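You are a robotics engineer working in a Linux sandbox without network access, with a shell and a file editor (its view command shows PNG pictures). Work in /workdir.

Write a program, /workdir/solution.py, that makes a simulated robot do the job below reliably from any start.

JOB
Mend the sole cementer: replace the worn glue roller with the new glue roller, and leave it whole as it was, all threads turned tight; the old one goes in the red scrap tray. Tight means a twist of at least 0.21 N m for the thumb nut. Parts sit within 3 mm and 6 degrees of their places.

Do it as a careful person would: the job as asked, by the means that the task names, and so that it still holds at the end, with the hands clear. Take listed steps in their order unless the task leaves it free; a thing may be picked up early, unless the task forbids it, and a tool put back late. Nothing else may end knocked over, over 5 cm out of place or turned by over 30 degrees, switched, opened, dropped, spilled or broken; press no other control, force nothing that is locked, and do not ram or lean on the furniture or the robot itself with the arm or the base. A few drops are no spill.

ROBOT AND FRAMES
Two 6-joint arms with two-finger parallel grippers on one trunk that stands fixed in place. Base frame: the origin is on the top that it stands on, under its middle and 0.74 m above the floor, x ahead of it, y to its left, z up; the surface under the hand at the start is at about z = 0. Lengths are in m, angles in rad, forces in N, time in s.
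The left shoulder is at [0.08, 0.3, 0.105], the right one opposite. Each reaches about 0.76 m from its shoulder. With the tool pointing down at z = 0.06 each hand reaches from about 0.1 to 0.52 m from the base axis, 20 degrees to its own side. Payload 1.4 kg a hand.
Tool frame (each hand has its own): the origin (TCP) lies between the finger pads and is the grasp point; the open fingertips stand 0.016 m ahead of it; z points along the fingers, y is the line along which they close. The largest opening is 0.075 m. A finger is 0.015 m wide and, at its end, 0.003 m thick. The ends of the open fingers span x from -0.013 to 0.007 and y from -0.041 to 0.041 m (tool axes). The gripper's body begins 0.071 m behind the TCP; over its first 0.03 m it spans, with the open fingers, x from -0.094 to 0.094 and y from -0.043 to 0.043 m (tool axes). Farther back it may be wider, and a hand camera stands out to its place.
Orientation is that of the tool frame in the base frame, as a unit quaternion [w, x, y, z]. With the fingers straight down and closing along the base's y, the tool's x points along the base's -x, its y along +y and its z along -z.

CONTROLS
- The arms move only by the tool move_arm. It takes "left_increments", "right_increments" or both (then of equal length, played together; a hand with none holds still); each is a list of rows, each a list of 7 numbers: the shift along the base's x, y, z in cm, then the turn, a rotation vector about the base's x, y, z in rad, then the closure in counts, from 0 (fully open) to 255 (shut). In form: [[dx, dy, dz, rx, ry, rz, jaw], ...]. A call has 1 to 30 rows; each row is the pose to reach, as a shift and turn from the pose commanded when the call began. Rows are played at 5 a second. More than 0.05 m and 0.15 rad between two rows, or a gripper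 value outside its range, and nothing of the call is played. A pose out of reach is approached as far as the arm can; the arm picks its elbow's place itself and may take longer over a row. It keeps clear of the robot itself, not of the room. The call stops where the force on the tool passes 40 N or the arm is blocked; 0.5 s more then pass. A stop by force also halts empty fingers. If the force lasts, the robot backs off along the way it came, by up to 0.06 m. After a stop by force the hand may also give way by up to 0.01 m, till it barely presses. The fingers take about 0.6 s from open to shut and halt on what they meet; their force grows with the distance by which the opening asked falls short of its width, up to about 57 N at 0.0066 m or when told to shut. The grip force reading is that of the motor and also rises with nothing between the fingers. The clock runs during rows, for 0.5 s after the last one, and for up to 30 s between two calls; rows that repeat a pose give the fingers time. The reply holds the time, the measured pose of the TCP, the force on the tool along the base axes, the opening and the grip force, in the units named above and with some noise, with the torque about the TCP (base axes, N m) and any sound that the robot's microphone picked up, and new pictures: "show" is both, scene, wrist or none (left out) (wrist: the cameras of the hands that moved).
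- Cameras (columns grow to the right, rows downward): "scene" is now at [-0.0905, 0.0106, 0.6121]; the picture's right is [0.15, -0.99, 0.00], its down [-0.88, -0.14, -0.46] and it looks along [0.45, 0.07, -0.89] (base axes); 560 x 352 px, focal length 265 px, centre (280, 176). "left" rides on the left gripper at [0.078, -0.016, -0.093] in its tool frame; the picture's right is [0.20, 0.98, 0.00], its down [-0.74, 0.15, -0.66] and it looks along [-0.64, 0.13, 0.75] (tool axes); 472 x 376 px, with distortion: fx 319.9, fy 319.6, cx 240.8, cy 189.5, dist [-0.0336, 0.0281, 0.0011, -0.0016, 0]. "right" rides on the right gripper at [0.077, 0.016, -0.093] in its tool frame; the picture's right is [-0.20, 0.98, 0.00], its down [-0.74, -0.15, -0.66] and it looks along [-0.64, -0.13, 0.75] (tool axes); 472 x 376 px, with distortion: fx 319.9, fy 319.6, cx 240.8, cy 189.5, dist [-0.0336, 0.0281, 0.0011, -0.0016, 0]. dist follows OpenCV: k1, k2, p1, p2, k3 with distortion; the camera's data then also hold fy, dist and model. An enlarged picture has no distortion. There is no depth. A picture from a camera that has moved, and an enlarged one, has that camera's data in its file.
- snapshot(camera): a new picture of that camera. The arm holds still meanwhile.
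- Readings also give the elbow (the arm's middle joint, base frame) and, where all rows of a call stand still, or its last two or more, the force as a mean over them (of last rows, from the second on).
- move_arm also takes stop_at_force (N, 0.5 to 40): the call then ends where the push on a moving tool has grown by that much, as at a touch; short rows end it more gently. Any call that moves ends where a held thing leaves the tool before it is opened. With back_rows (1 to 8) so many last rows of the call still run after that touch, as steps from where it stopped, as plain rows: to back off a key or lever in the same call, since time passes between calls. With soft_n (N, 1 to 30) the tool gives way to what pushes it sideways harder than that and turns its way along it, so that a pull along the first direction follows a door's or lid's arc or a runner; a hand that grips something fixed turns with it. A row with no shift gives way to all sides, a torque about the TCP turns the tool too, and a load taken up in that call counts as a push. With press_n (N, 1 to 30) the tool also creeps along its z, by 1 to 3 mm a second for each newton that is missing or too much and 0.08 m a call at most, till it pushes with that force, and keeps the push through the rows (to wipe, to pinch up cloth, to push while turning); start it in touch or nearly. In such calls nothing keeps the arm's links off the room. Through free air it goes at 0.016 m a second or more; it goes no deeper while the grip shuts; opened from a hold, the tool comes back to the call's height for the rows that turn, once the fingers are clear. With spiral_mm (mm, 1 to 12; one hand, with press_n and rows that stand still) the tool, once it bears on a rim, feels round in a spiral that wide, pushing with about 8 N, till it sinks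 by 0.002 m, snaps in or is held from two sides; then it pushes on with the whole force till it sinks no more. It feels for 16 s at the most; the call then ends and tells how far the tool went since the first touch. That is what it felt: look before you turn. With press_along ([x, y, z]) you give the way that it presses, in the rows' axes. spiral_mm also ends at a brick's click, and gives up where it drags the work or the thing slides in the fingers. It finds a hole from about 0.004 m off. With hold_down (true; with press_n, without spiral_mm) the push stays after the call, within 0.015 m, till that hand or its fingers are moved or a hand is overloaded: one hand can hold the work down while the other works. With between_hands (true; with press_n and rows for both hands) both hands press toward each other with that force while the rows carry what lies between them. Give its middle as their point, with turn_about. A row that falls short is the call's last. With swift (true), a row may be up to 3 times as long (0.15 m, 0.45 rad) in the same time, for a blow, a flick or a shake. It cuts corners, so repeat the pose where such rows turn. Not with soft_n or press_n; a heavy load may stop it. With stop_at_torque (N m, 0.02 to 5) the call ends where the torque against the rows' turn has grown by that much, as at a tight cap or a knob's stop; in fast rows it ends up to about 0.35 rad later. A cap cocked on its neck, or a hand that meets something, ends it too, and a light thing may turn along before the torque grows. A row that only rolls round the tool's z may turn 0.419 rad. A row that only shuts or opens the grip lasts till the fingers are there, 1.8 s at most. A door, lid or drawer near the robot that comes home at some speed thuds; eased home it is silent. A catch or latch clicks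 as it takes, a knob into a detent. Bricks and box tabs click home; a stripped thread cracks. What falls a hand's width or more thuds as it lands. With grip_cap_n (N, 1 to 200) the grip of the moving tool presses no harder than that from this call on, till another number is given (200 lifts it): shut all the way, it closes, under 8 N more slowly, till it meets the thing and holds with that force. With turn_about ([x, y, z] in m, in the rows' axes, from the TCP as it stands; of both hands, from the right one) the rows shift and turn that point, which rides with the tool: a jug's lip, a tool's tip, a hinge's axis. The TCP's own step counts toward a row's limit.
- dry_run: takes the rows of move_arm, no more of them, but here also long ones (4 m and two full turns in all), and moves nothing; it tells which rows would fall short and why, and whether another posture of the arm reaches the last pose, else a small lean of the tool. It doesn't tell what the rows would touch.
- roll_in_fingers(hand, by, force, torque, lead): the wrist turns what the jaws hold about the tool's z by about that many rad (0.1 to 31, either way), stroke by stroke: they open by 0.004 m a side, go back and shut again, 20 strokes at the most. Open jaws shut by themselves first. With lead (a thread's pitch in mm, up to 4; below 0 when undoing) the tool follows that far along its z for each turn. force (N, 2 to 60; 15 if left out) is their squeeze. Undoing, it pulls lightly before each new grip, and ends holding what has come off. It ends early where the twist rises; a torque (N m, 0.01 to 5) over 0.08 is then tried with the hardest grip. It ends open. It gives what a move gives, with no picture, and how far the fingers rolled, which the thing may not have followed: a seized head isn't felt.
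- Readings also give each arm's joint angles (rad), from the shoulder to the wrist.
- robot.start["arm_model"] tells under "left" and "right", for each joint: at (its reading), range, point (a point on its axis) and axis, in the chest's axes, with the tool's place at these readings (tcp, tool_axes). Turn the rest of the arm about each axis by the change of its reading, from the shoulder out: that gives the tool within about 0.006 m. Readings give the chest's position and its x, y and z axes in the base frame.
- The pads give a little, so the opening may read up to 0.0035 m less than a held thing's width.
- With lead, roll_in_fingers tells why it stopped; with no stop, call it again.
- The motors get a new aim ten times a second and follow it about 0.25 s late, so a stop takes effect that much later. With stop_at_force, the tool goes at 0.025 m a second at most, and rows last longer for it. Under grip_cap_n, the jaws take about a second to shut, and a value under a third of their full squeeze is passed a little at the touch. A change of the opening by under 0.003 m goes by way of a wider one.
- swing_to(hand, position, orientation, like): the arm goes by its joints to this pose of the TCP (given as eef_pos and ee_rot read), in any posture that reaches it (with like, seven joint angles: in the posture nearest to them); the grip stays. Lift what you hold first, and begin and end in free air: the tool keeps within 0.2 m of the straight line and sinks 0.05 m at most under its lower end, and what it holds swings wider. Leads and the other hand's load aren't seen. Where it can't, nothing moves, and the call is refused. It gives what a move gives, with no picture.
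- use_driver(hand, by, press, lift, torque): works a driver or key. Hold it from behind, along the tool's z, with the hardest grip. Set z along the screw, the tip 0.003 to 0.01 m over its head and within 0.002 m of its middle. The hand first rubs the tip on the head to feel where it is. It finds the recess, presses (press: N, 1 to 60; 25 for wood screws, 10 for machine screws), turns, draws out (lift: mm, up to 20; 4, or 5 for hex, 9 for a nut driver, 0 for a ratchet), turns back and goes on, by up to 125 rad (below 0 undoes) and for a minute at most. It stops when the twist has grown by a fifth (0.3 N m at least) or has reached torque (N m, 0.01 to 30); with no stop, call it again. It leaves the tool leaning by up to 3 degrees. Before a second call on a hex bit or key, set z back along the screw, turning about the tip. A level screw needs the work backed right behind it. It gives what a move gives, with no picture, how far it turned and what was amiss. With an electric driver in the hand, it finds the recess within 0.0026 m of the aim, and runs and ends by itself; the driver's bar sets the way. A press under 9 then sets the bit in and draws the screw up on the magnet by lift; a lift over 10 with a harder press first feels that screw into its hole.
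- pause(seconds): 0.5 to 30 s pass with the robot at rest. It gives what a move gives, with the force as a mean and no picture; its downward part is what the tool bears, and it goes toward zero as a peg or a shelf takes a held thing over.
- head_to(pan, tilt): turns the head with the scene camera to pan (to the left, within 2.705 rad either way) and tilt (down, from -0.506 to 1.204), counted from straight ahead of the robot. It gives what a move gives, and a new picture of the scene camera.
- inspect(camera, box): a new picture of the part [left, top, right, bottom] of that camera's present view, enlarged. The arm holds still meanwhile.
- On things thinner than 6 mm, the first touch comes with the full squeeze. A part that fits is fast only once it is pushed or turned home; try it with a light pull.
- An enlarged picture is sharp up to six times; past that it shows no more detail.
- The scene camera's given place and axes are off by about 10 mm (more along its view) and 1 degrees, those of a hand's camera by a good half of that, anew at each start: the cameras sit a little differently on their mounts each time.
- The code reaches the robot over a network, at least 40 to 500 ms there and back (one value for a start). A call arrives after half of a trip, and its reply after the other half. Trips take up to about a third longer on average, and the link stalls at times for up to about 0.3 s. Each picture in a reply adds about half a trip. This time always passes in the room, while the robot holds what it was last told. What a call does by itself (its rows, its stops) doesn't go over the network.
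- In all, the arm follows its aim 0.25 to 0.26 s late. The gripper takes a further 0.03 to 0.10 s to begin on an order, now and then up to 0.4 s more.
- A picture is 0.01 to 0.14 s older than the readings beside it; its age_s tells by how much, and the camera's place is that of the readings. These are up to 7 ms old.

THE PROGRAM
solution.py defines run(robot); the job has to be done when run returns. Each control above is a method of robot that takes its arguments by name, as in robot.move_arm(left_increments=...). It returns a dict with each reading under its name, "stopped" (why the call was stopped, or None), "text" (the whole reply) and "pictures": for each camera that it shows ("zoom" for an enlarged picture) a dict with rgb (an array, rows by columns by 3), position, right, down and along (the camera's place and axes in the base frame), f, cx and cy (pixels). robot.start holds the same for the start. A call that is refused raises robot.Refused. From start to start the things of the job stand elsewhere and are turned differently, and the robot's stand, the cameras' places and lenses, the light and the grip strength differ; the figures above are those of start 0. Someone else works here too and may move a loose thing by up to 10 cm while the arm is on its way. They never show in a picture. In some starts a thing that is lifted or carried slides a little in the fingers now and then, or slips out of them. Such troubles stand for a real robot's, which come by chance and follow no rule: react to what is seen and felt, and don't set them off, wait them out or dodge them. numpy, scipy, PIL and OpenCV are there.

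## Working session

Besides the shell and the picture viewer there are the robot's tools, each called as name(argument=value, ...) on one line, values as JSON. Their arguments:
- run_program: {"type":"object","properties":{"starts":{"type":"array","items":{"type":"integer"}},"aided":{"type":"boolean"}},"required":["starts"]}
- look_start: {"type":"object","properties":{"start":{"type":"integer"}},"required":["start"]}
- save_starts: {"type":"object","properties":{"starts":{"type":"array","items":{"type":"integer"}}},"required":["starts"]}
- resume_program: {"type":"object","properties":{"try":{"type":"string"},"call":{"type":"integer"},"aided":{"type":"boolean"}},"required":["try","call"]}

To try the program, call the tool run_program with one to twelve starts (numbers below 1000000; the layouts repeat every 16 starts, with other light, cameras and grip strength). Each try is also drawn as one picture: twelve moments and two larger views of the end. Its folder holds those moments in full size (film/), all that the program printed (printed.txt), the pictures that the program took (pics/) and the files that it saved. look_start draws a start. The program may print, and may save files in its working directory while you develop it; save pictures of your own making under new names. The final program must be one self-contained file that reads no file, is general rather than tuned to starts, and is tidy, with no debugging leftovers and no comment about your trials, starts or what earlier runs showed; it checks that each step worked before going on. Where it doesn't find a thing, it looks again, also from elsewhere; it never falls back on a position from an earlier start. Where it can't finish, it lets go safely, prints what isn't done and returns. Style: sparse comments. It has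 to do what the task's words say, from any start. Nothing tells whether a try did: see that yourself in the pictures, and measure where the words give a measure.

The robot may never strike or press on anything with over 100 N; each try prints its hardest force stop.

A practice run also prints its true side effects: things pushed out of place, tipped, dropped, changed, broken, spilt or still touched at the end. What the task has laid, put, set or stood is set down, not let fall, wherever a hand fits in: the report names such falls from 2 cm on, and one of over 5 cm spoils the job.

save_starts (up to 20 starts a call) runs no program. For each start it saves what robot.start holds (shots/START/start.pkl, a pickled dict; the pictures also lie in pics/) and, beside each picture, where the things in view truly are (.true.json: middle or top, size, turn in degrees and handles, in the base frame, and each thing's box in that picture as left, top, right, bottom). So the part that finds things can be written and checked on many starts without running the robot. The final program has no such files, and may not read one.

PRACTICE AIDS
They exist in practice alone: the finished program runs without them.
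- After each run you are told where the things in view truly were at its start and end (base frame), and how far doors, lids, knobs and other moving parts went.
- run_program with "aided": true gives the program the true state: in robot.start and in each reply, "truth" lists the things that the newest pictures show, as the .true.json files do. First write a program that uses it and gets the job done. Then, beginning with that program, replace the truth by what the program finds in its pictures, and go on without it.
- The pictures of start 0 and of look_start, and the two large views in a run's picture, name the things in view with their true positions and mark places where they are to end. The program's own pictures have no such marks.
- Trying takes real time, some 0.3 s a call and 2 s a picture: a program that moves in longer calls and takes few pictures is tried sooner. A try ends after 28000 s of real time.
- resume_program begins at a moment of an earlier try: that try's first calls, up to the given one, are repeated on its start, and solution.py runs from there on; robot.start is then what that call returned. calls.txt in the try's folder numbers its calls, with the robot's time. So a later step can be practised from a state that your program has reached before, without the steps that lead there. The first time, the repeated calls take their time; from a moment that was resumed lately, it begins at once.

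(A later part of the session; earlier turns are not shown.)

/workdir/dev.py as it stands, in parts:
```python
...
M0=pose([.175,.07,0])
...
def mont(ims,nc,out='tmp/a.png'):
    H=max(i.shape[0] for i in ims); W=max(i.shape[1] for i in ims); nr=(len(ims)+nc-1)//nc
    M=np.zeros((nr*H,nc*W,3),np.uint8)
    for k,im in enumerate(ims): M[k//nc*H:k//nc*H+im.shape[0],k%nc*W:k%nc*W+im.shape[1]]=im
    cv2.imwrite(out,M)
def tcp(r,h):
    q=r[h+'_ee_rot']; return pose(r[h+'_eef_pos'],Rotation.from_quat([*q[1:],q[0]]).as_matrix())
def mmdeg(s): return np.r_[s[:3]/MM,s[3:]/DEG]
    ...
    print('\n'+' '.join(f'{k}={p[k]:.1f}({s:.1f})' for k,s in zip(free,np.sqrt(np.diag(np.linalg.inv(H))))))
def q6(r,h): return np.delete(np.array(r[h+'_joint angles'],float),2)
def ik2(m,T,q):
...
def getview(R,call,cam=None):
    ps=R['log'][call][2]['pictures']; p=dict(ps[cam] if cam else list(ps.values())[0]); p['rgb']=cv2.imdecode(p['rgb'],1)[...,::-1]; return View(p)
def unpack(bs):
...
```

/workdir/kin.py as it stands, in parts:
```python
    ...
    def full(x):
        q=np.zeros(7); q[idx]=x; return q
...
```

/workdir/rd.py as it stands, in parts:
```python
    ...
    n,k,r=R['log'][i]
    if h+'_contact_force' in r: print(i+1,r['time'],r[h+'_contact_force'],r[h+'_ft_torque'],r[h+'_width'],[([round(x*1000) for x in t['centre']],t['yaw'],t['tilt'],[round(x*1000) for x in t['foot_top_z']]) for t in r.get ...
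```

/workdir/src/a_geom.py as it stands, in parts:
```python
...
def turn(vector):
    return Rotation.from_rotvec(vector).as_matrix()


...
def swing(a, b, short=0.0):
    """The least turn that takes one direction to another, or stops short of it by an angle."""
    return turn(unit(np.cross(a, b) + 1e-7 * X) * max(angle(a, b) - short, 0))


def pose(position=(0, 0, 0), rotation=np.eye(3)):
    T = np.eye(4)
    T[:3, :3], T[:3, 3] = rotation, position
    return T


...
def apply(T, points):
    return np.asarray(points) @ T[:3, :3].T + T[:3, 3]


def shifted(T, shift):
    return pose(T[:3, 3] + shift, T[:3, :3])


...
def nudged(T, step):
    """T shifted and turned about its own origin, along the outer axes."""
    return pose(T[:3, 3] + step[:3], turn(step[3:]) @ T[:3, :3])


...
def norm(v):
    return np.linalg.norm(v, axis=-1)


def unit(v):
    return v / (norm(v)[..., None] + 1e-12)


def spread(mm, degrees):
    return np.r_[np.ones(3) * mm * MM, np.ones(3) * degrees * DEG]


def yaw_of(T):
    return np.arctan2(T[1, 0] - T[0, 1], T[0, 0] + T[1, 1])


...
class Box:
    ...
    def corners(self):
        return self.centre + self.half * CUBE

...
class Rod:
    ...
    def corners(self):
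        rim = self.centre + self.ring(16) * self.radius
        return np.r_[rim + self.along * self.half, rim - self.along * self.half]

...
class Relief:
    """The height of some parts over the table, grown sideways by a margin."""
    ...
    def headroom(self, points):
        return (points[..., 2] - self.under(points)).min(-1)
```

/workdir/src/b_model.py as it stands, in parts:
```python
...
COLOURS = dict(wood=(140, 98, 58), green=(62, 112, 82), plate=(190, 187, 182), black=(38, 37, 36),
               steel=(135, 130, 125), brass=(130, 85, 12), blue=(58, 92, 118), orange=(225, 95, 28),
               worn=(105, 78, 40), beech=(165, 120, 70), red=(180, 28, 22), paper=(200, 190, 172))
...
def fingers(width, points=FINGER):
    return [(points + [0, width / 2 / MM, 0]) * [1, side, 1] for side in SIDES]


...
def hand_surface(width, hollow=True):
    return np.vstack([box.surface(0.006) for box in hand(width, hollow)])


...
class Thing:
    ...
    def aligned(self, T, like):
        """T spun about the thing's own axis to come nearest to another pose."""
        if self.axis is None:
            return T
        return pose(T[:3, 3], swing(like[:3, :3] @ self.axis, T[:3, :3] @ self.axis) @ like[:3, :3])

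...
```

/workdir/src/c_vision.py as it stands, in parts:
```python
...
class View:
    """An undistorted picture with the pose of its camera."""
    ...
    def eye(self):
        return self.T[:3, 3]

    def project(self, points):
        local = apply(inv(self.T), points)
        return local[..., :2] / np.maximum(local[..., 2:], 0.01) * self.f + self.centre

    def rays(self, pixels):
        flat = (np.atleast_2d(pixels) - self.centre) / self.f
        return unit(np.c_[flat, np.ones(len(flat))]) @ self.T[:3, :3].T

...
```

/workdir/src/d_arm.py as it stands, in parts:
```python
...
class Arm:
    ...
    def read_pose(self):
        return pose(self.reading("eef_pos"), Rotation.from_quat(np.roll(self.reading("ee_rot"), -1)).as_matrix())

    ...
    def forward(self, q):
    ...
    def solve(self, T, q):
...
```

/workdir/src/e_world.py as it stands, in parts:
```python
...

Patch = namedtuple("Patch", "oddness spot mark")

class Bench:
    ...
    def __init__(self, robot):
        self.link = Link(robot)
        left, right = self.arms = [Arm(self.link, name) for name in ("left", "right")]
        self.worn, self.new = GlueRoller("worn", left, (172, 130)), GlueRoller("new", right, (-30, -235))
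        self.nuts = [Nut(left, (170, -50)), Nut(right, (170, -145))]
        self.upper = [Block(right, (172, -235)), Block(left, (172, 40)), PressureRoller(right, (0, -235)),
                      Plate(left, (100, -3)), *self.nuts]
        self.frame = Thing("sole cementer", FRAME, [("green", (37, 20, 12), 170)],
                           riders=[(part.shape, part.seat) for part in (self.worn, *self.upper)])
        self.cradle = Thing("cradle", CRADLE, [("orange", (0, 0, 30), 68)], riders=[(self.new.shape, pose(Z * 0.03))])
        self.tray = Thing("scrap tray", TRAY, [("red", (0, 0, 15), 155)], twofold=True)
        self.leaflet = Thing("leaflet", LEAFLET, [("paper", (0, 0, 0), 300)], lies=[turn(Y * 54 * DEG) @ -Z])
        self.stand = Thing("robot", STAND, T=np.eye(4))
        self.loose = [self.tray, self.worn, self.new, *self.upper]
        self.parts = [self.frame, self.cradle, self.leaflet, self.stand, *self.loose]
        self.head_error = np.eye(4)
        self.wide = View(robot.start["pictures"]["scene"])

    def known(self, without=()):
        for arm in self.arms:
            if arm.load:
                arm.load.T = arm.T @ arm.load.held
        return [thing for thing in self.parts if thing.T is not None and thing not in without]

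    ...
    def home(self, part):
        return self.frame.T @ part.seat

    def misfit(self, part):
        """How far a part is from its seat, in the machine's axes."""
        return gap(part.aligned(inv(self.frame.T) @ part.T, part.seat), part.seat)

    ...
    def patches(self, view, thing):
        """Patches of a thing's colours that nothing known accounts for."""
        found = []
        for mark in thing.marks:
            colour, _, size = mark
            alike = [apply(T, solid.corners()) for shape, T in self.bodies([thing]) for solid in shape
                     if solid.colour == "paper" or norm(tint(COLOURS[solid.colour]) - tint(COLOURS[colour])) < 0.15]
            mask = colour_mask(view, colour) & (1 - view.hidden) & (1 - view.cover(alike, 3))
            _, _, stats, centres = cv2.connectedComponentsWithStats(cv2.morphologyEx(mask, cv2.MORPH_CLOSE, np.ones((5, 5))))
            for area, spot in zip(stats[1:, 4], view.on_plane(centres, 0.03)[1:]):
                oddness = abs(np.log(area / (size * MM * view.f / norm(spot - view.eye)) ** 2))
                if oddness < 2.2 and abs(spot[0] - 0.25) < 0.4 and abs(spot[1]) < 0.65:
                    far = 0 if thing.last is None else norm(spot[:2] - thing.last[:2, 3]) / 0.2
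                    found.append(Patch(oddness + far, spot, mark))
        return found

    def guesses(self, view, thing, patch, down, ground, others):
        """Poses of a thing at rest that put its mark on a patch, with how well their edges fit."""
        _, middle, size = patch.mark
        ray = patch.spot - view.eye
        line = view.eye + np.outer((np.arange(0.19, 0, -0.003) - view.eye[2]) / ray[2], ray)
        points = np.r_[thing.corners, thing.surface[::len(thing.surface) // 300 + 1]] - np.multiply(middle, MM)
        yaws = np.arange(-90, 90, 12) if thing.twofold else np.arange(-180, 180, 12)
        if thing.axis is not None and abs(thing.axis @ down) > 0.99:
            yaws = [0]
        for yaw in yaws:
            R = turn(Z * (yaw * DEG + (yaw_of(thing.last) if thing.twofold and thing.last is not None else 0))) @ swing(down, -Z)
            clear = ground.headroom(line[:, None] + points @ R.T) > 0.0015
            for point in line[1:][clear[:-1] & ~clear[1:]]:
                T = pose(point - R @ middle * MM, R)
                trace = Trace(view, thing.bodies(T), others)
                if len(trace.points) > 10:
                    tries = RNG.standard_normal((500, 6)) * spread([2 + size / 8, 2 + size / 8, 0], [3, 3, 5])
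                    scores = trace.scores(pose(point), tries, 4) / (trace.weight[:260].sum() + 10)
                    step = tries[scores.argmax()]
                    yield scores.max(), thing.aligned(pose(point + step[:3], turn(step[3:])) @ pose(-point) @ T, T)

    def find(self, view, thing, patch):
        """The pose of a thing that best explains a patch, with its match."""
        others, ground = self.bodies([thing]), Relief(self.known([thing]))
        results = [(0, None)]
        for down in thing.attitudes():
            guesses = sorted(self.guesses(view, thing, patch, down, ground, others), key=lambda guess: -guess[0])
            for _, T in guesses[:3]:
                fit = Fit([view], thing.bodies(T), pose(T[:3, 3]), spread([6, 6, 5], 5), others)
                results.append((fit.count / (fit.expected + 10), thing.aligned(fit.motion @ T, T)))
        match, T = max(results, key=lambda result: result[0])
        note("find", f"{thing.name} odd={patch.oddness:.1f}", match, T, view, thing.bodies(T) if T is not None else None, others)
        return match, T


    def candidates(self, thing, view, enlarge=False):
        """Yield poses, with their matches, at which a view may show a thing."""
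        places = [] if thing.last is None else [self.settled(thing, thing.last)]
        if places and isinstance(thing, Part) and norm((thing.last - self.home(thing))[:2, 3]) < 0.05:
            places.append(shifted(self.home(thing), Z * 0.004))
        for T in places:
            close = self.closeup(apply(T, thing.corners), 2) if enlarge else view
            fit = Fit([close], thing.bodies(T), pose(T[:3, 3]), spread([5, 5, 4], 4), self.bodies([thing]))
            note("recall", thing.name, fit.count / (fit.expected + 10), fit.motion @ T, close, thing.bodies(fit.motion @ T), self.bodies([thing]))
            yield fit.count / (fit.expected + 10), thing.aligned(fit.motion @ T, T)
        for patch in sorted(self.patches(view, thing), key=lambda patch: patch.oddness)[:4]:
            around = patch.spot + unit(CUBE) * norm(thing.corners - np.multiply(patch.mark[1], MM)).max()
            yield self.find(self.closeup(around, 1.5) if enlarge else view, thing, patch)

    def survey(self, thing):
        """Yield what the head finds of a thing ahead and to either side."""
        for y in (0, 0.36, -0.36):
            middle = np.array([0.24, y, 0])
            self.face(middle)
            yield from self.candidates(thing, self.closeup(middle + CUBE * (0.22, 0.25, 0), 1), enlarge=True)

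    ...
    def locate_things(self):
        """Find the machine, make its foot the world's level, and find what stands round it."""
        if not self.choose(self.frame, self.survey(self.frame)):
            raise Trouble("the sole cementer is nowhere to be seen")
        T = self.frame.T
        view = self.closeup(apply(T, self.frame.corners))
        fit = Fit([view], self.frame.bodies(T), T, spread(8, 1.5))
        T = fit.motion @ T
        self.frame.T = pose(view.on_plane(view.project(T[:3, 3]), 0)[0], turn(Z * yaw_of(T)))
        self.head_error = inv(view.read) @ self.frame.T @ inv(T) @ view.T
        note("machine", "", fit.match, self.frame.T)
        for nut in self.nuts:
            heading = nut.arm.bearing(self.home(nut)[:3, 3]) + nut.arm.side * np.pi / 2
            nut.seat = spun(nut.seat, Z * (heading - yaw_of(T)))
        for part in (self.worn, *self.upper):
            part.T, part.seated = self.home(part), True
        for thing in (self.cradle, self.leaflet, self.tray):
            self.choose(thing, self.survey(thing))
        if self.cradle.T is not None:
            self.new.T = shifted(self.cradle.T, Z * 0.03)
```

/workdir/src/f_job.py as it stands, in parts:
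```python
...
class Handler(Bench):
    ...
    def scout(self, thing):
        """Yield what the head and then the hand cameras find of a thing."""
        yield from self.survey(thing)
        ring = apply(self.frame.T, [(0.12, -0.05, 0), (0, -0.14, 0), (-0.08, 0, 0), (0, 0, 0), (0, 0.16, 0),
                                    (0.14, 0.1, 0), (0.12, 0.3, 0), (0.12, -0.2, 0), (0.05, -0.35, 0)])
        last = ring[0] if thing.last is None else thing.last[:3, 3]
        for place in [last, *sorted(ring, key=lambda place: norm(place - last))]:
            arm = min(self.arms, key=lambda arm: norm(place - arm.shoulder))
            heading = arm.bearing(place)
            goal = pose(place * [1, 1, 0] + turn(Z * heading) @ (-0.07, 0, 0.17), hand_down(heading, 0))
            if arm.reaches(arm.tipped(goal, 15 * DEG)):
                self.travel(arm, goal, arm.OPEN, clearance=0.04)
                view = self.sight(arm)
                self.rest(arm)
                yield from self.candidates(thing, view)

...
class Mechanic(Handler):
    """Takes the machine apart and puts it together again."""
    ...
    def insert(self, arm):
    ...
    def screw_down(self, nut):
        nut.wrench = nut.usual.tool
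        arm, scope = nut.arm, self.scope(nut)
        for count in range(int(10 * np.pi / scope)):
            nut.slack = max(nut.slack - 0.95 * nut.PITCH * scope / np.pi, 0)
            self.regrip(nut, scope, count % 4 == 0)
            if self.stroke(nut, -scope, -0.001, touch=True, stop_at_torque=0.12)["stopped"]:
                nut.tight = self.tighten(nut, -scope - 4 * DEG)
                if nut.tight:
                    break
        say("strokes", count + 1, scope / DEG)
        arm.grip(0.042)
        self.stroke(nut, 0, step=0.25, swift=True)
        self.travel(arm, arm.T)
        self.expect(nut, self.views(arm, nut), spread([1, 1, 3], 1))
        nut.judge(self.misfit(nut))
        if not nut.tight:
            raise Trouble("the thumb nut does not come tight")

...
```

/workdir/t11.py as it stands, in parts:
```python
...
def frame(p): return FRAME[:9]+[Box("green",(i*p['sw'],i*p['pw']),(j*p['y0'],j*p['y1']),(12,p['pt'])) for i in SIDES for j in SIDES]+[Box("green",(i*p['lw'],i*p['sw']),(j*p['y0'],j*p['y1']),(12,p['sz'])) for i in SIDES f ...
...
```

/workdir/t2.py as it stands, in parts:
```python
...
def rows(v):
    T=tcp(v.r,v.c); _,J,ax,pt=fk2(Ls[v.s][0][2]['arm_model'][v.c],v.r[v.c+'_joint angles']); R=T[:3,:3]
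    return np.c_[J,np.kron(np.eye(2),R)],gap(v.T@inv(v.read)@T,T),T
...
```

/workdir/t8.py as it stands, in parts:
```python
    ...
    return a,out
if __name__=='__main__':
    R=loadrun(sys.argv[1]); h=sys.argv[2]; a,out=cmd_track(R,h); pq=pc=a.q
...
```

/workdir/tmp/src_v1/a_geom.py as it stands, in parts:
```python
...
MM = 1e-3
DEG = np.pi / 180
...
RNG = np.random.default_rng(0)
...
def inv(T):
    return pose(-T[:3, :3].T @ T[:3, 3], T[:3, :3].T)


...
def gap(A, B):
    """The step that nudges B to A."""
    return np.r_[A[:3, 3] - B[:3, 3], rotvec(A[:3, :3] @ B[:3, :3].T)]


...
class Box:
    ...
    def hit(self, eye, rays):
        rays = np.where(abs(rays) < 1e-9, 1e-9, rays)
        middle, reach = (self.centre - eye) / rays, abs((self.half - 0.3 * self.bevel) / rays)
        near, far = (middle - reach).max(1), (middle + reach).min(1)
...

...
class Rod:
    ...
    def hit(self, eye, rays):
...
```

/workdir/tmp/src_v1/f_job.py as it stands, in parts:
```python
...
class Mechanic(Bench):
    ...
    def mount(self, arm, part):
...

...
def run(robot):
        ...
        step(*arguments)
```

```bash
cd /workdir && cat > fake.py <<'EOF'
# crude kinematic stand-in for logic tests:  python3 fake.py START [drop spec ...]
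from dev import *
import json,traceback
np.set_printoptions(precision=1,suppress=True,linewidth=200)
def note(kind,name,match,T=None,*a):
    if kind not in('sight','watch') or match<.5: print('  ',kind,name,'%.2f'%match,mmdeg(gap(T,np.eye(4))) if T is not None else '')
def render(T,f,c,size,bodies):
    W,H=size; v=View.__new__(View); v.T=T; v.f=f; v.centre=np.array(c)-.5
    S=2; px=np.stack(np.meshgrid((np.arange(W*S)+.5)/S-.5,(np.arange(H*S)+.5)/S-.5),-1)
    img=np.tile(np.float32(COLOURS['wood']),(H*S,W*S,1)); dep=np.full((H*S,W*S),9.)
    for sh,B in bodies:
        for s in sh:
            P=apply(B,s.corners()); z=apply(inv(T),P)[:,2]
            if z.max()<.01: continue
            p=v.project(P)*S; lo=np.clip(p.min(0)-4,0,[W*S,H*S]).astype(int); hi=np.clip(p.max(0)+6,0,[W*S,H*S]).astype(int)
            if (hi<=lo).any(): continue
            sl=np.s_[lo[1]:hi[1],lo[0]:hi[0]]; r=v.rays(px[sl].reshape(-1,2))
            d,n=s.hit((v.eye-B[:3,3])@B[:3,:3],r@B[:3,:3]); d=d.reshape(dep[sl].shape); n=(n@B[:3,:3].T).reshape(*d.shape,3)
            m=d<dep[sl]; dep[sl][m]=d[m]; img[sl][m]=np.float32(COLOURS[s.colour])*(0.8+.25*(n[m]@unit(np.array([-.3,.4,1]))))[:,None]
    img=cv2.resize(img,size,interpolation=cv2.INTER_AREA)
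    return v,img
class Fake:
    class Refused(Exception): pass
    def __init__(s,k):
        s.start=pickle.load(open(f'shots/{k}/start.pkl','rb')); s.w=w=Mechanic(s); s.n=0
        tr={t['name']:t for t in json.load(open(f'shots/{k}/pics/000_scene.true.json'))['things']}
        w.frame.T=M0
        for p in (w.worn,*w.upper): p.T=w.home(p)
        w.cradle.T=pose((.269,-.206,0)); w.new.T=pose((.269,-.206,.03))
        t=tr['scrap tray']; w.tray.T=pose((*t['centre'][:2],0),turn(Z*(t['yaw']+90)*DEG))
        t=tr['leaflet']; w.leaflet.T=pose(t['centre'],turn(Z*(t['yaw']+90)*DEG)@turn(-Y*54*DEG))
        s.turns={n:0. for n in w.nuts}; s.cmd={a:a.read_pose() for a in w.arms}; s.at=dict(s.cmd); s.wd={a:.075 for a in w.arms}; s.hold={a:None for a in w.arms}
        s.head=View(s.start['pictures']['scene']).read
        s.mount={a:inv(a.read_pose())@View(s.start['pictures'][a.name]).read for a in w.arms}
        s.hook=lambda s,a:None; s.tz={a:0 for a in w.arms}
    def pic(s,T,f,c,size,arm=None):
        v,img=render(T,f,c,size,[(p.shape,p.T) for p in s.w.parts])
        if arm:
            for pts in fingers(s.wd[arm]): cv2.fillPoly(img,[np.int32(v.project(apply(s.at[arm],pts*MM))*16)],(30,30,30),cv2.LINE_AA,4)
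        img=np.clip(img+np.random.normal(0,2,img.shape),0,255).astype(np.uint8); s.last=img
        return dict(rgb=img,position=T[:3,3],right=T[:3,0],down=T[:3,1],along=T[:3,2],f=f,cx=c[0],cy=c[1])
    def reply(s,stopped=None,text='',**pics):
        r=dict(stopped=stopped,text=text,pictures=pics); s.n+=1
        for a in s.w.arms:
            T=s.at[a]; r[a.name+'_eef_pos']=T[:3,3]; r[a.name+'_ee_rot']=np.roll(Rotation.from_matrix(T[:3,:3]).as_quat(),1)
            r[a.name+'_width']=s.wd[a]; r[a.name+'_joint angles']=np.insert(a.q,2,0); r[a.name+'_ft_torque']=[0,0,s.tz[a]]
        return r
    def head_to(s,pan,tilt):
        R=turn(Z*pan)@turn(Y*tilt)@np.array([-Y,-Z,X]).T; s.head=pose(s.head[:3,3],R)
        return s.reply(scene=s.pic(s.head,265,(280,176),(560,352)))
    def inspect(s,camera,box):
        k=560/(box[2]-box[0]); return s.reply(zoom=s.pic(s.head,265*k,((280-box[0])*k,(176-box[1])*k),(560,352)))
    def snapshot(s,camera):
        a=s.w.arms[camera=='right']; return s.reply(**{camera:s.pic(s.at[a]@s.mount[a],320,(240,189),(472,376),a)})
    def move_arm(s,left_increments=None,right_increments=None,**o):
        w=s.w; a=w.arms[left_increments is None]; rows=np.array(left_increments or right_increments); assert 0<len(rows)<=30,len(rows)
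        c0=s.cmd[a]; stop=None; text=''; jaw=.075*(1-rows[-1,6]/255); p=s.hold[a]
        if p and jaw>s.wd[a]:
            s.hold[a]=None
            if not(p in s.turns and s.turns[p]<6):
                m=w.misfit(p)
                if norm(m[:2])<.004 and p not in s.turns: p.T=p.aligned(w.home(p),p.T)
                else:
                    down=min(p.lies,key=lambda l:p.T[2,:3]@l); T0=p.T
                    if p in s.turns and abs(p.T[2,2])<.5: down=unit(-p.T[2,:3]*[1,1,0])
                    p.T=pose(p.T[:3,3],swing(p.T[:3,:3]@down,-Z)@p.T[:3,:3]); p.T=shifted(p.T,-Z*Relief(w.known([p])).headroom(apply(p.T,p.surface)))
                    print('      SIM released',p.name,'moved',mmdeg(gap(p.T,T0)),'at',p.T[:3,3]/MM,'down',down)
            p=None
        if not p:
            s.wd[a]=jaw
            if jaw==0:
                for q in w.loose[1:]:
                    L=apply(inv(s.at[a])@q.T,q.surface); m=(L[:,0]>-.013)&(L[:,0]<.006)&(abs(L[:,1])<.037)&(abs(L[:,2]-.005)<.01)
                    if m.any():
                        s.wd[a]=np.ptp(L[m,1])-.0003; s.hold[a]=p=q; q.held=inv(s.at[a])@q.T
                        if q not in s.turns or s.turns[q]>=6: print('      SIM grip',q.name,'off %.1f'%((L[m,1].max()+L[m,1].min())/2/MM))
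        rel=Relief([t for t in w.known([p])],0)
        for r in rows:
            T=s.cmd[a]=nudged(c0,r[:6]*[.01,.01,.01,1,1,1]); s.tz[a]=0
            if p:
                N=T@p.held; H=w.home(p); near=norm((N-H)[:2,3])<.005
                if p in s.turns and near and (s.turns[p]<6 or N[2,3]<H[2,3]+.0076):
                    d=yaw_of(N@inv(p.T))/2/np.pi; s.turns[p]=min(s.turns[p]+d,6); s.tz[a]=max(0,-s.turns[p])*360*.025
                    T=shifted(T,Z*(H[2,3]+s.turns[p]*.00125-N[2,3]))
                    if o.get('stop_at_torque') and s.tz[a]>.12: stop='torque'
                elif near: T=shifted(T,Z*max(0,H[2,3]-N[2,3]))
                else:
                    h=rel.headroom(apply(N,p.surface))
                    if h<-.009: print('      SIM load hits',p.name,h)
                    T=shifted(T,Z*max(0,-h))
                p.T=T@p.held
            h=rel.headroom(apply(T,hand_surface(round(s.wd[a]/MM))))
            if h<-.001: print('      SIM hand hits %.1f'%(h/MM),T[:3,3]/MM)
            a.q=a.solve(T,a.q)
            if (a.q<a.limits[:,0]).any() or (a.q>a.limits[:,1]).any(): print('      SIM out of reach',a.q,T[:3,3]/MM)
            s.at[a]=T
            if p and s.hook(s,a): s.hold[a]=None; s.wd[a]=0; stop='left the tool'
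            if stop: s.cmd[a]=T; break
        return s.reply(stop,text)
def staged(b,r):
    for k in r: yield k
def dropper(specs):
    # spec: (index in loose, min z, position, rotvec deg)
    def hook(s,a):
        p=s.hold[a]
        for sp in specs:
            if s.w.loose[sp[0]] is p and norm((p.T-s.w.home(p))[:2,3])>.03:
                specs.remove(sp); p.T=pose(np.r_[np.array(sp[1])*MM,.3],turn(Z*sp[3]*DEG)@swing(unit(np.array(sp[2],float)),-Z)); p.T=shifted(p.T,-Z*Relief(s.w.known([p])).headroom(apply(p.T,p.surface))); print('      SIM DROP',p.name,p.T[:3,3]/MM); return True
    return hook
if __name__=='__main__':
    r=Fake(sys.argv[1]); r.hook=dropper([eval(x) for x in sys.argv[2:]]); t=time.time(); run(r); print('calls',r.n,'time',time.time()-t)
EOF
timeout 570 python3 -u fake.py 3 > tmp/f3.txt 2>&1; grep -v "seized thumb\|^twist" tmp/f3.txt | cut -c1-140 | head -120
```

```text
Traceback (most recent call last):
  File "/workdir/fake.py", line 111, in <module>
    r=Fake(sys.argv[1]); r.hook=dropper([eval(x) for x in sys.argv[2:]]); t=time.time(); run(r); print('calls',r.n,'time',time.time()-t)
                                                                                         ~~~^^^
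  File "/workdir/src/f_job.py", line 496, in run
    mechanic.mend()
    ~~~~~~~~~~~~~^^
  File "/workdir/src/f_job.py", line 465, in mend
    for _ in staged(self, range(60)):
             ^^^^^^
NameError: name 'staged' is not defined
```

```bash
cd /workdir && sed -i 's/^def dropper(specs):/import dev; dev.note=note; dev.staged=staged\ndef dropper(specs):/' fake.py && timeout 570 python3 -u fake.py 3 > tmp/f3.txt 2>&1; grep -v "seized thumb\|^twist" tmp/f3.txt | cut -c1-140 | sed 's/  */ /g' | head -70; tail -5 tmp/f3.txt
```

```text
 find sole cementer odd=1.0 0.88 [174.4 69.9 1.2 -0. 0. -0. ]
 machine 0.88 [175.1 70.1 0. 0. 0. 0. ]
 find cradle odd=0.1 0.86 [ 268. -206.2 0.1 0.2 2.1 0.1]
 find leaflet odd=1.8 0.33 [316.9 69.1 179.2 60.1 -32.5 86.2]
 find leaflet odd=0.4 0.91 [519. 29.6 133.5 -3.9 -54.5 -6.7]
 find scrap tray odd=1.2 0.49 [245.2 305.1 59.7 -4.5 13.8 -2.8]
 find scrap tray odd=0.8 0.54 [246.5 307.9 57.9 -0.1 13. 1. ]
travel left top 170 end 170 tip 0 0 0
travel right top 170 end 170 tip 0 0 0
----- get_bearings left
 mount left 0.97 [-0.2 0.1 1. -0.1 0.1 -0.1]
travel left top 208 end 208 tip 0 0 0
travel left top 208 end 200 tip 0 0 0
travel left top 200 end 200 tip 0 3 3
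travel left top 201 end 170 tip 0 0 0
----- get_bearings right
 mount right 0.97 [-0.1 -0.1 0.9 -0. 0.2 -0.1]
travel right top 208 end 208 tip 0 0 0
travel right top 207 end 200 tip 0 0 0
travel right top 200 end 200 tip 0 3 3
travel right top 199 end 170 tip 0 0 0
 measure scrap tray n=43 0.61 [-0. -0. -0. 0. 0. 0.1]
 measure new glue roller n=163 0.90 [ 1. 0.1 0. 0. -0. -0.1]
----- park thumb nut
travel right top 170 end 170 tip 0 0 0
 SIM load hits thumb nut -0.009522907611229259
 SIM hand hits -12.5 [154. 0.8 147. ]
 SIM hand hits -21.0 [153.6 0.7 147. ]
 SIM hand hits -21.0 [153.1 0.7 147. ]
 SIM hand hits -22.1 [152.6 0.8 146.9]
 SIM hand hits -21.1 [152.2 1.1 147. ]
 SIM hand hits -20.8 [151.2 -0.7 147.4]
 SIM hand hits -20.9 [151.2 0.6 148.1]
 SIM hand hits -13.1 [151.3 2.2 148.9]
 SIM hand hits -8.2 [146.7 5.8 134.6]
 SIM hand hits -8.6 [146.6 5. 134.6]
 SIM hand hits -8.5 [146.4 4.1 134.6]
 SIM hand hits -8.2 [146.3 3.5 134.6]
 SIM hand hits -8.5 [146.4 3.3 134.6]
 SIM hand hits -8.4 [146.6 3. 134.7]
 SIM hand hits -7.3 [146.7 2.8 134.7]
 SIM hand hits -8.4 [146.9 2.7 134.7]
 SIM hand hits -8.4 [147.1 2.5 134.7]
 SIM hand hits -8.4 [147.3 2.4 134.7]
 SIM hand hits -8.4 [147.5 2.2 134.8]
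 SIM hand hits -8.3 [147.8 2.2 134.8]
 SIM hand hits -8.3 [148. 2.1 134.8]
 SIM hand hits -8.2 [147.8 0.5 134.8]
 SIM hand hits -8.2 [147.7 -0.7 134.9]
 SIM hand hits -7.3 [148. -0.5 134.9]
 SIM hand hits -8.1 [148.3 -0.2 134.9]
 SIM hand hits -8.1 [148.7 0.3 134.9]
 SIM hand hits -8.0 [149. 0.8 135. ]
 SIM hand hits -8.0 [149.3 1.5 135. ]
 SIM hand hits -17.6 [154. 0.8 148.4]
 SIM hand hits -26.1 [153.6 0.6 148.4]
 SIM hand hits -26.2 [153.1 0.6 148.3]
 SIM hand hits -27.2 [152.6 0.7 148.2]
 SIM hand hits -27.1 [152.2 1.1 148.3]
 SIM hand hits -26.7 [151.2 -0.8 148.7]
 SIM hand hits -26.1 [151.1 0.5 149.4]
 SIM hand hits -18.3 [151.3 2.1 150.3]
 SIM hand hits -25.0 [154.5 1. 149.3]
 SIM hand hits -30.3 [154. 0.8 149.3]
 SIM hand hits -30.4 [153.6 0.6 149.3]
 SIM hand hits -31.4 [153.1 0.6 149.3]
 SIM hand hits -31.6 [152.6 0.8 149.2]
 SIM hand hits -31.5 [152.2 1.1 149.3]
 SIM hand hits -31.2 [151.2 -0.8 149.7]
 SIM hand hits -30.6 [151.2 0.5 150.4]
travel right top 175 end 170 tip 3 3 0
      SIM hand hits -5.6 [146.4   3.7 180.4]
      SIM hand hits -5.6 [146.4   3.7 180.4]
Not finished: the fingers miss the thumb nut. Not in place or not tight: worn glue roller, new glue roller, thumb nut, thumb nut
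calls 141 time 35.35452628135681
```

```bash
cd /workdir && python3 - <<'EOF'
p='fake.py'; s=open(p).read()
s=s.replace("            T=s.cmd[a]=nudged(c0,r[:6]*[.01,.01,.01,1,1,1]); s.tz[a]=0\n","""            T=s.cmd[a]=nudged(c0,r[:6]*[.01,.01,.01,1,1,1]); s.tz[a]=0
            aim=a.solve(T,a.q); T=a.forward(aim-np.clip(aim-a.q,-a.STICTION,a.STICTION))[0]
""")
s=s.replace("T=shifted(T,Z*(H[2,3]+s.turns[p]*.00125-N[2,3]))","T=shifted(T,H[:3,3]+Z*s.turns[p]*.00125-N[:3,3])")
s=s.replace("""                    if m.any():
""","""                    if m.any() and not(p and q.T[2,3]<p.T[2,3]):
""")
open(p,'w').write(s)
p='src/e_world.py'; s=open(p).read()
s=s.replace("        for thing in (self.cradle, self.leaflet, self.tray):","        for thing in (self.cradle, self.leaflet):")
s=s.replace('''                    tries = RNG.standard_normal((500, 6)) * spread([2 + size / 8, 2 + size / 8, 0], [3, 3, 5])
                    scores = trace.scores(pose(point), tries, 4) / (trace.weight[:260].sum() + 10)
''','''                    tries = RNG.standard_normal((500, 6)) * spread([patch.doubt, patch.doubt, 0], [2, 2, 5])
                    reach = max(4, patch.doubt * MM / 4 * view.f / norm(point - view.eye))
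                    scores = trace.scores(pose(point), tries, reach) / (trace.weight[:260].sum() + 10)
''')
s=s.replace('Patch = namedtuple("Patch", "oddness spot mark")','''# A patch of colour: how unlikely it is, where it lies, the point of the thing that it shows, and to within how many mm.
Patch = namedtuple("Patch", "oddness spot middle doubt")''')
s=s.replace('''        for mark in thing.marks:
            colour, _, size = mark
''','''        for colour, middle, size in thing.marks:
''')
s=s.replace("found.append(Patch(oddness + far, spot, mark))","found.append(Patch(oddness + far, spot, np.multiply(middle, MM), 2 + size * (1 + oddness) / 10))")
s=s.replace("        _, middle, size = patch.mark\n","")
s=s.replace("300 + 1]] - np.multiply(middle, MM)","300 + 1]] - patch.middle")
s=s.replace("T = pose(point - R @ middle * MM, R)","T = pose(point - R @ patch.middle, R)")
s=s.replace("norm(thing.corners - np.multiply(patch.mark[1], MM))","norm(thing.corners - patch.middle)")
s=s.replace("pose(T[:3, 3]), spread([6, 6, 5], 5), others)\n                results","pose(T[:3, 3]), spread([near, near, 4], 5), others)\n                results")
s=s.replace("        results = [(0, None)]\n        for down","        results, near = [(0, None)], 4 + patch.doubt / 3\n        for down")
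open(p,'w').write(s)
p='src/f_job.py'; s=open(p).read()
s=s.replace('''        yield from self.survey(thing)
        ring =''','''        hints = [] if thing.last is None else [(0.5, thing.last)]
        for hint in self.survey(thing):
            hints.append(hint)
            yield hint
        places = [T[:3, 3] for match, T in sorted(hints, key=lambda hint: -hint[0])[:3] if match > 0.3]
        ring =''')
s=s.replace('''        last = ring[0] if thing.last is None else thing.last[:3, 3]
        for place in [last, *sorted(ring, key=lambda place: norm(place - last))]:
''','''        for place in [*places, *ring]:
''')
open(p,'w').write(s)
EOF
timeout 570 python3 -u fake.py 3 > tmp/f3.txt 2>&1; grep -v "seized thumb\|^twist" tmp/f3.txt | cut -c1-140 | sed 's/  */ /g' | head -70; tail -5 tmp/f3.txt
```

```text
 find sole cementer odd=1.0 0.88 [174.2 69.9 1.8 -0. 0. -0. ]
 machine 0.88 [175.1 70.1 0. 0. 0. 0. ]
 find cradle odd=0.1 0.86 [ 266.9 -206.1 0.3 0.2 3.9 0.1]
 find leaflet odd=1.8 0.56 [226.4 49.6 133. 82. 3.2 155.2]
 find leaflet odd=0.4 0.91 [519.5 28.8 133.9 -3.4 -53.7 -6.5]
travel left top 170 end 170 tip 0 0 0
travel right top 170 end 170 tip 0 0 0
----- get_bearings left
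 mount left 0.97 [-0.2 0.1 1. -0.1 0.1 -0.1]
travel left top 208 end 208 tip 0 0 0
travel left top 208 end 200 tip 0 0 0
travel left top 200 end 200 tip 0 3 3
travel left top 200 end 170 tip 0 0 0
----- get_bearings right
 mount right 0.97 [-0.1 -0.1 0.9 -0. 0.2 -0.1]
travel right top 208 end 208 tip 0 0 0
travel right top 208 end 200 tip 0 0 0
travel right top 200 end 200 tip 0 3 3
travel right top 200 end 170 tip 0 0 0
 measure new glue roller n=170 0.91 [ 2.1 -0. 0. 0. 0. -0.1]
 find scrap tray odd=1.2 0.77 [246.2 355.2 55.9 3.9 11.4 4.9]
----- park thumb nut
travel right top 170 end 170 tip 0 0 0
pull 0.2 0.029252554844575403 [-0.2 -0.2 0.8]
pull 0.2 0.02929653117395971 [-0.2 -0.2 0.8]
pull 11.1 0.029284276562390736 [-0.2 -0.2 0.8]
strokes 13 88.0
lift [ 0. -0. 0. -0. -0. -0.] [-0.2 -0.2 0.8] 0.029284276562390736
 measure thumb nut n=24 0.79 [ 0.1 -0.1 0.3 0.1 0.3 0. ]
 measure thumb nut n=24 0.79 [ 0.1 -0.1 0.3 0.1 0.3 0. ]
room 0 0.0 0.0
travel right top 168 end 31 tip 3 3 0
 measure thumb nut n=25 0.80 [ 0. -0. 0.1 0. -0. 0. ]
down 0.003 [ 0. -0. 0.3 -0. 0. -0. ] [-0.2 -0.2 0.8]
 SIM released thumb nut moved [ 0. 0. -0. 0.2 -0. 0. ] at [345.3 -74.5 7.5] down [-0. -0. -1.]
travel right top 44 end 44 tip 0 0 0
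 measure thumb nut n=42 0.85 [-0.2 -0.4 0. -0. 0. 0. ]
travel right top 170 end 170 tip 0 0 0
 measure scrap tray n=51 0.88 [ 0.3 -0.2 -0. 0.1 0. 0. ]
 measure new glue roller n=170 0.91 [ 0. -0. -0. 0. 0. 0.]
 measure thumb nut n=41 0.82 [ 0.4 0.8 0. -0. -0. -0. ]
----- park thumb nut
travel left top 173 end 173 tip 0 0 0
pull -0.0 0.029300224061254074 [-0.6 -0.2 -0.5]
pull -0.0 0.02928425576356172 [-0.6 -0.2 -0.5]
pull 11.0 0.029376422157657102 [-0.6 -0.2 -0.5]
strokes 13 88.0
lift [ 0. 0. -0. 0. -0. 0.] [-0.6 -0.2 -0.5] 0.029376422157657102
 measure thumb nut n=33 0.83 [ 0. -0. 0.3 0.6 -0.5 -0. ]
 measure thumb nut n=33 0.83 [ 0. -0. 0.3 0.6 -0.5 -0. ]
room 0 10.000000000000009 0.0
travel left top 168 end 31 tip 3 3 0
 measure thumb nut n=26 0.78 [ 0.1 0.1 0. -0.2 -0.1 -0. ]
down 0.003 [ 0. 0. 0.5 0. -0. 0. ] [-0.6 -0.2 -0.5]
 SIM released thumb nut moved [ 0. 0. -0.1 -0.7 0.2 -0. ] at [354.6 19.2 7.5] down [-0. -0. -1.]
travel left top 45 end 45 tip 0 0 0
 measure thumb nut n=42 0.84 [ 0. 0.3 0.4 -0.2 -0. -0. ]
travel left top 170 end 170 tip 0 0 0
 measure scrap tray n=52 0.87 [-0.1 0.2 -0. 0. 0.1 0.1]
 measure new glue roller n=170 0.90 [-0. -0. -0. 0. 0. 0.]
 measure thumb nut n=41 0.82 [-0.5 -1.1 0. 0. -0. -0. ]
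 measure thumb nut n=40 0.83 [ 0. 0. 0. -0. -0. -0.]
----- park bridge plate
travel left top 175 end 175 tip 0 0 0
 SIM grip bridge plate off 0.4
seized bridge plate 0.013778647943832935 0.0
lift [ 0.5 -0.9 3. -0.6 -0.3 -0. ] [-0.6 -0.2 -0.5] 0.013778647943832935
lift [ 0.4 -0.8 3. -0.7 -0.3 -0. ] [-0.6 -0.2 -0.5] 0.013778647943832935
 measure bridge plate n=151 0.84 [-0. 0.1 0.1 -0. -0.3 0. ]
 measure bridge plate n=151 0.84 [-0. 0.1 0.1 -0. -0.3 0. ]
travel right top 171 end 170 tip 0 0 0
   measure scrap tray n=59 0.92 [-0.  0.  0.  0. -0.  0.]
   measure worn glue roller n=89 0.87 [-0.  0.  0. -0. -0.  0.]
The glue roller is replaced, both thumb nuts are tight and the worn roller lies in the scrap tray.
calls 836 time 164.24393510818481
```

```bash
cd /workdir && python3 - <<'EOF'
from dev import *
ims=[cv2.resize(cv2.imread(f'shots/{k}/pics/000_scene.png'),None,fx=.7,fy=.7,interpolation=cv2.INTER_AREA) for k in range(1008,1024)]
mont(ims,4)
EOF
```

```text
(no output)
```

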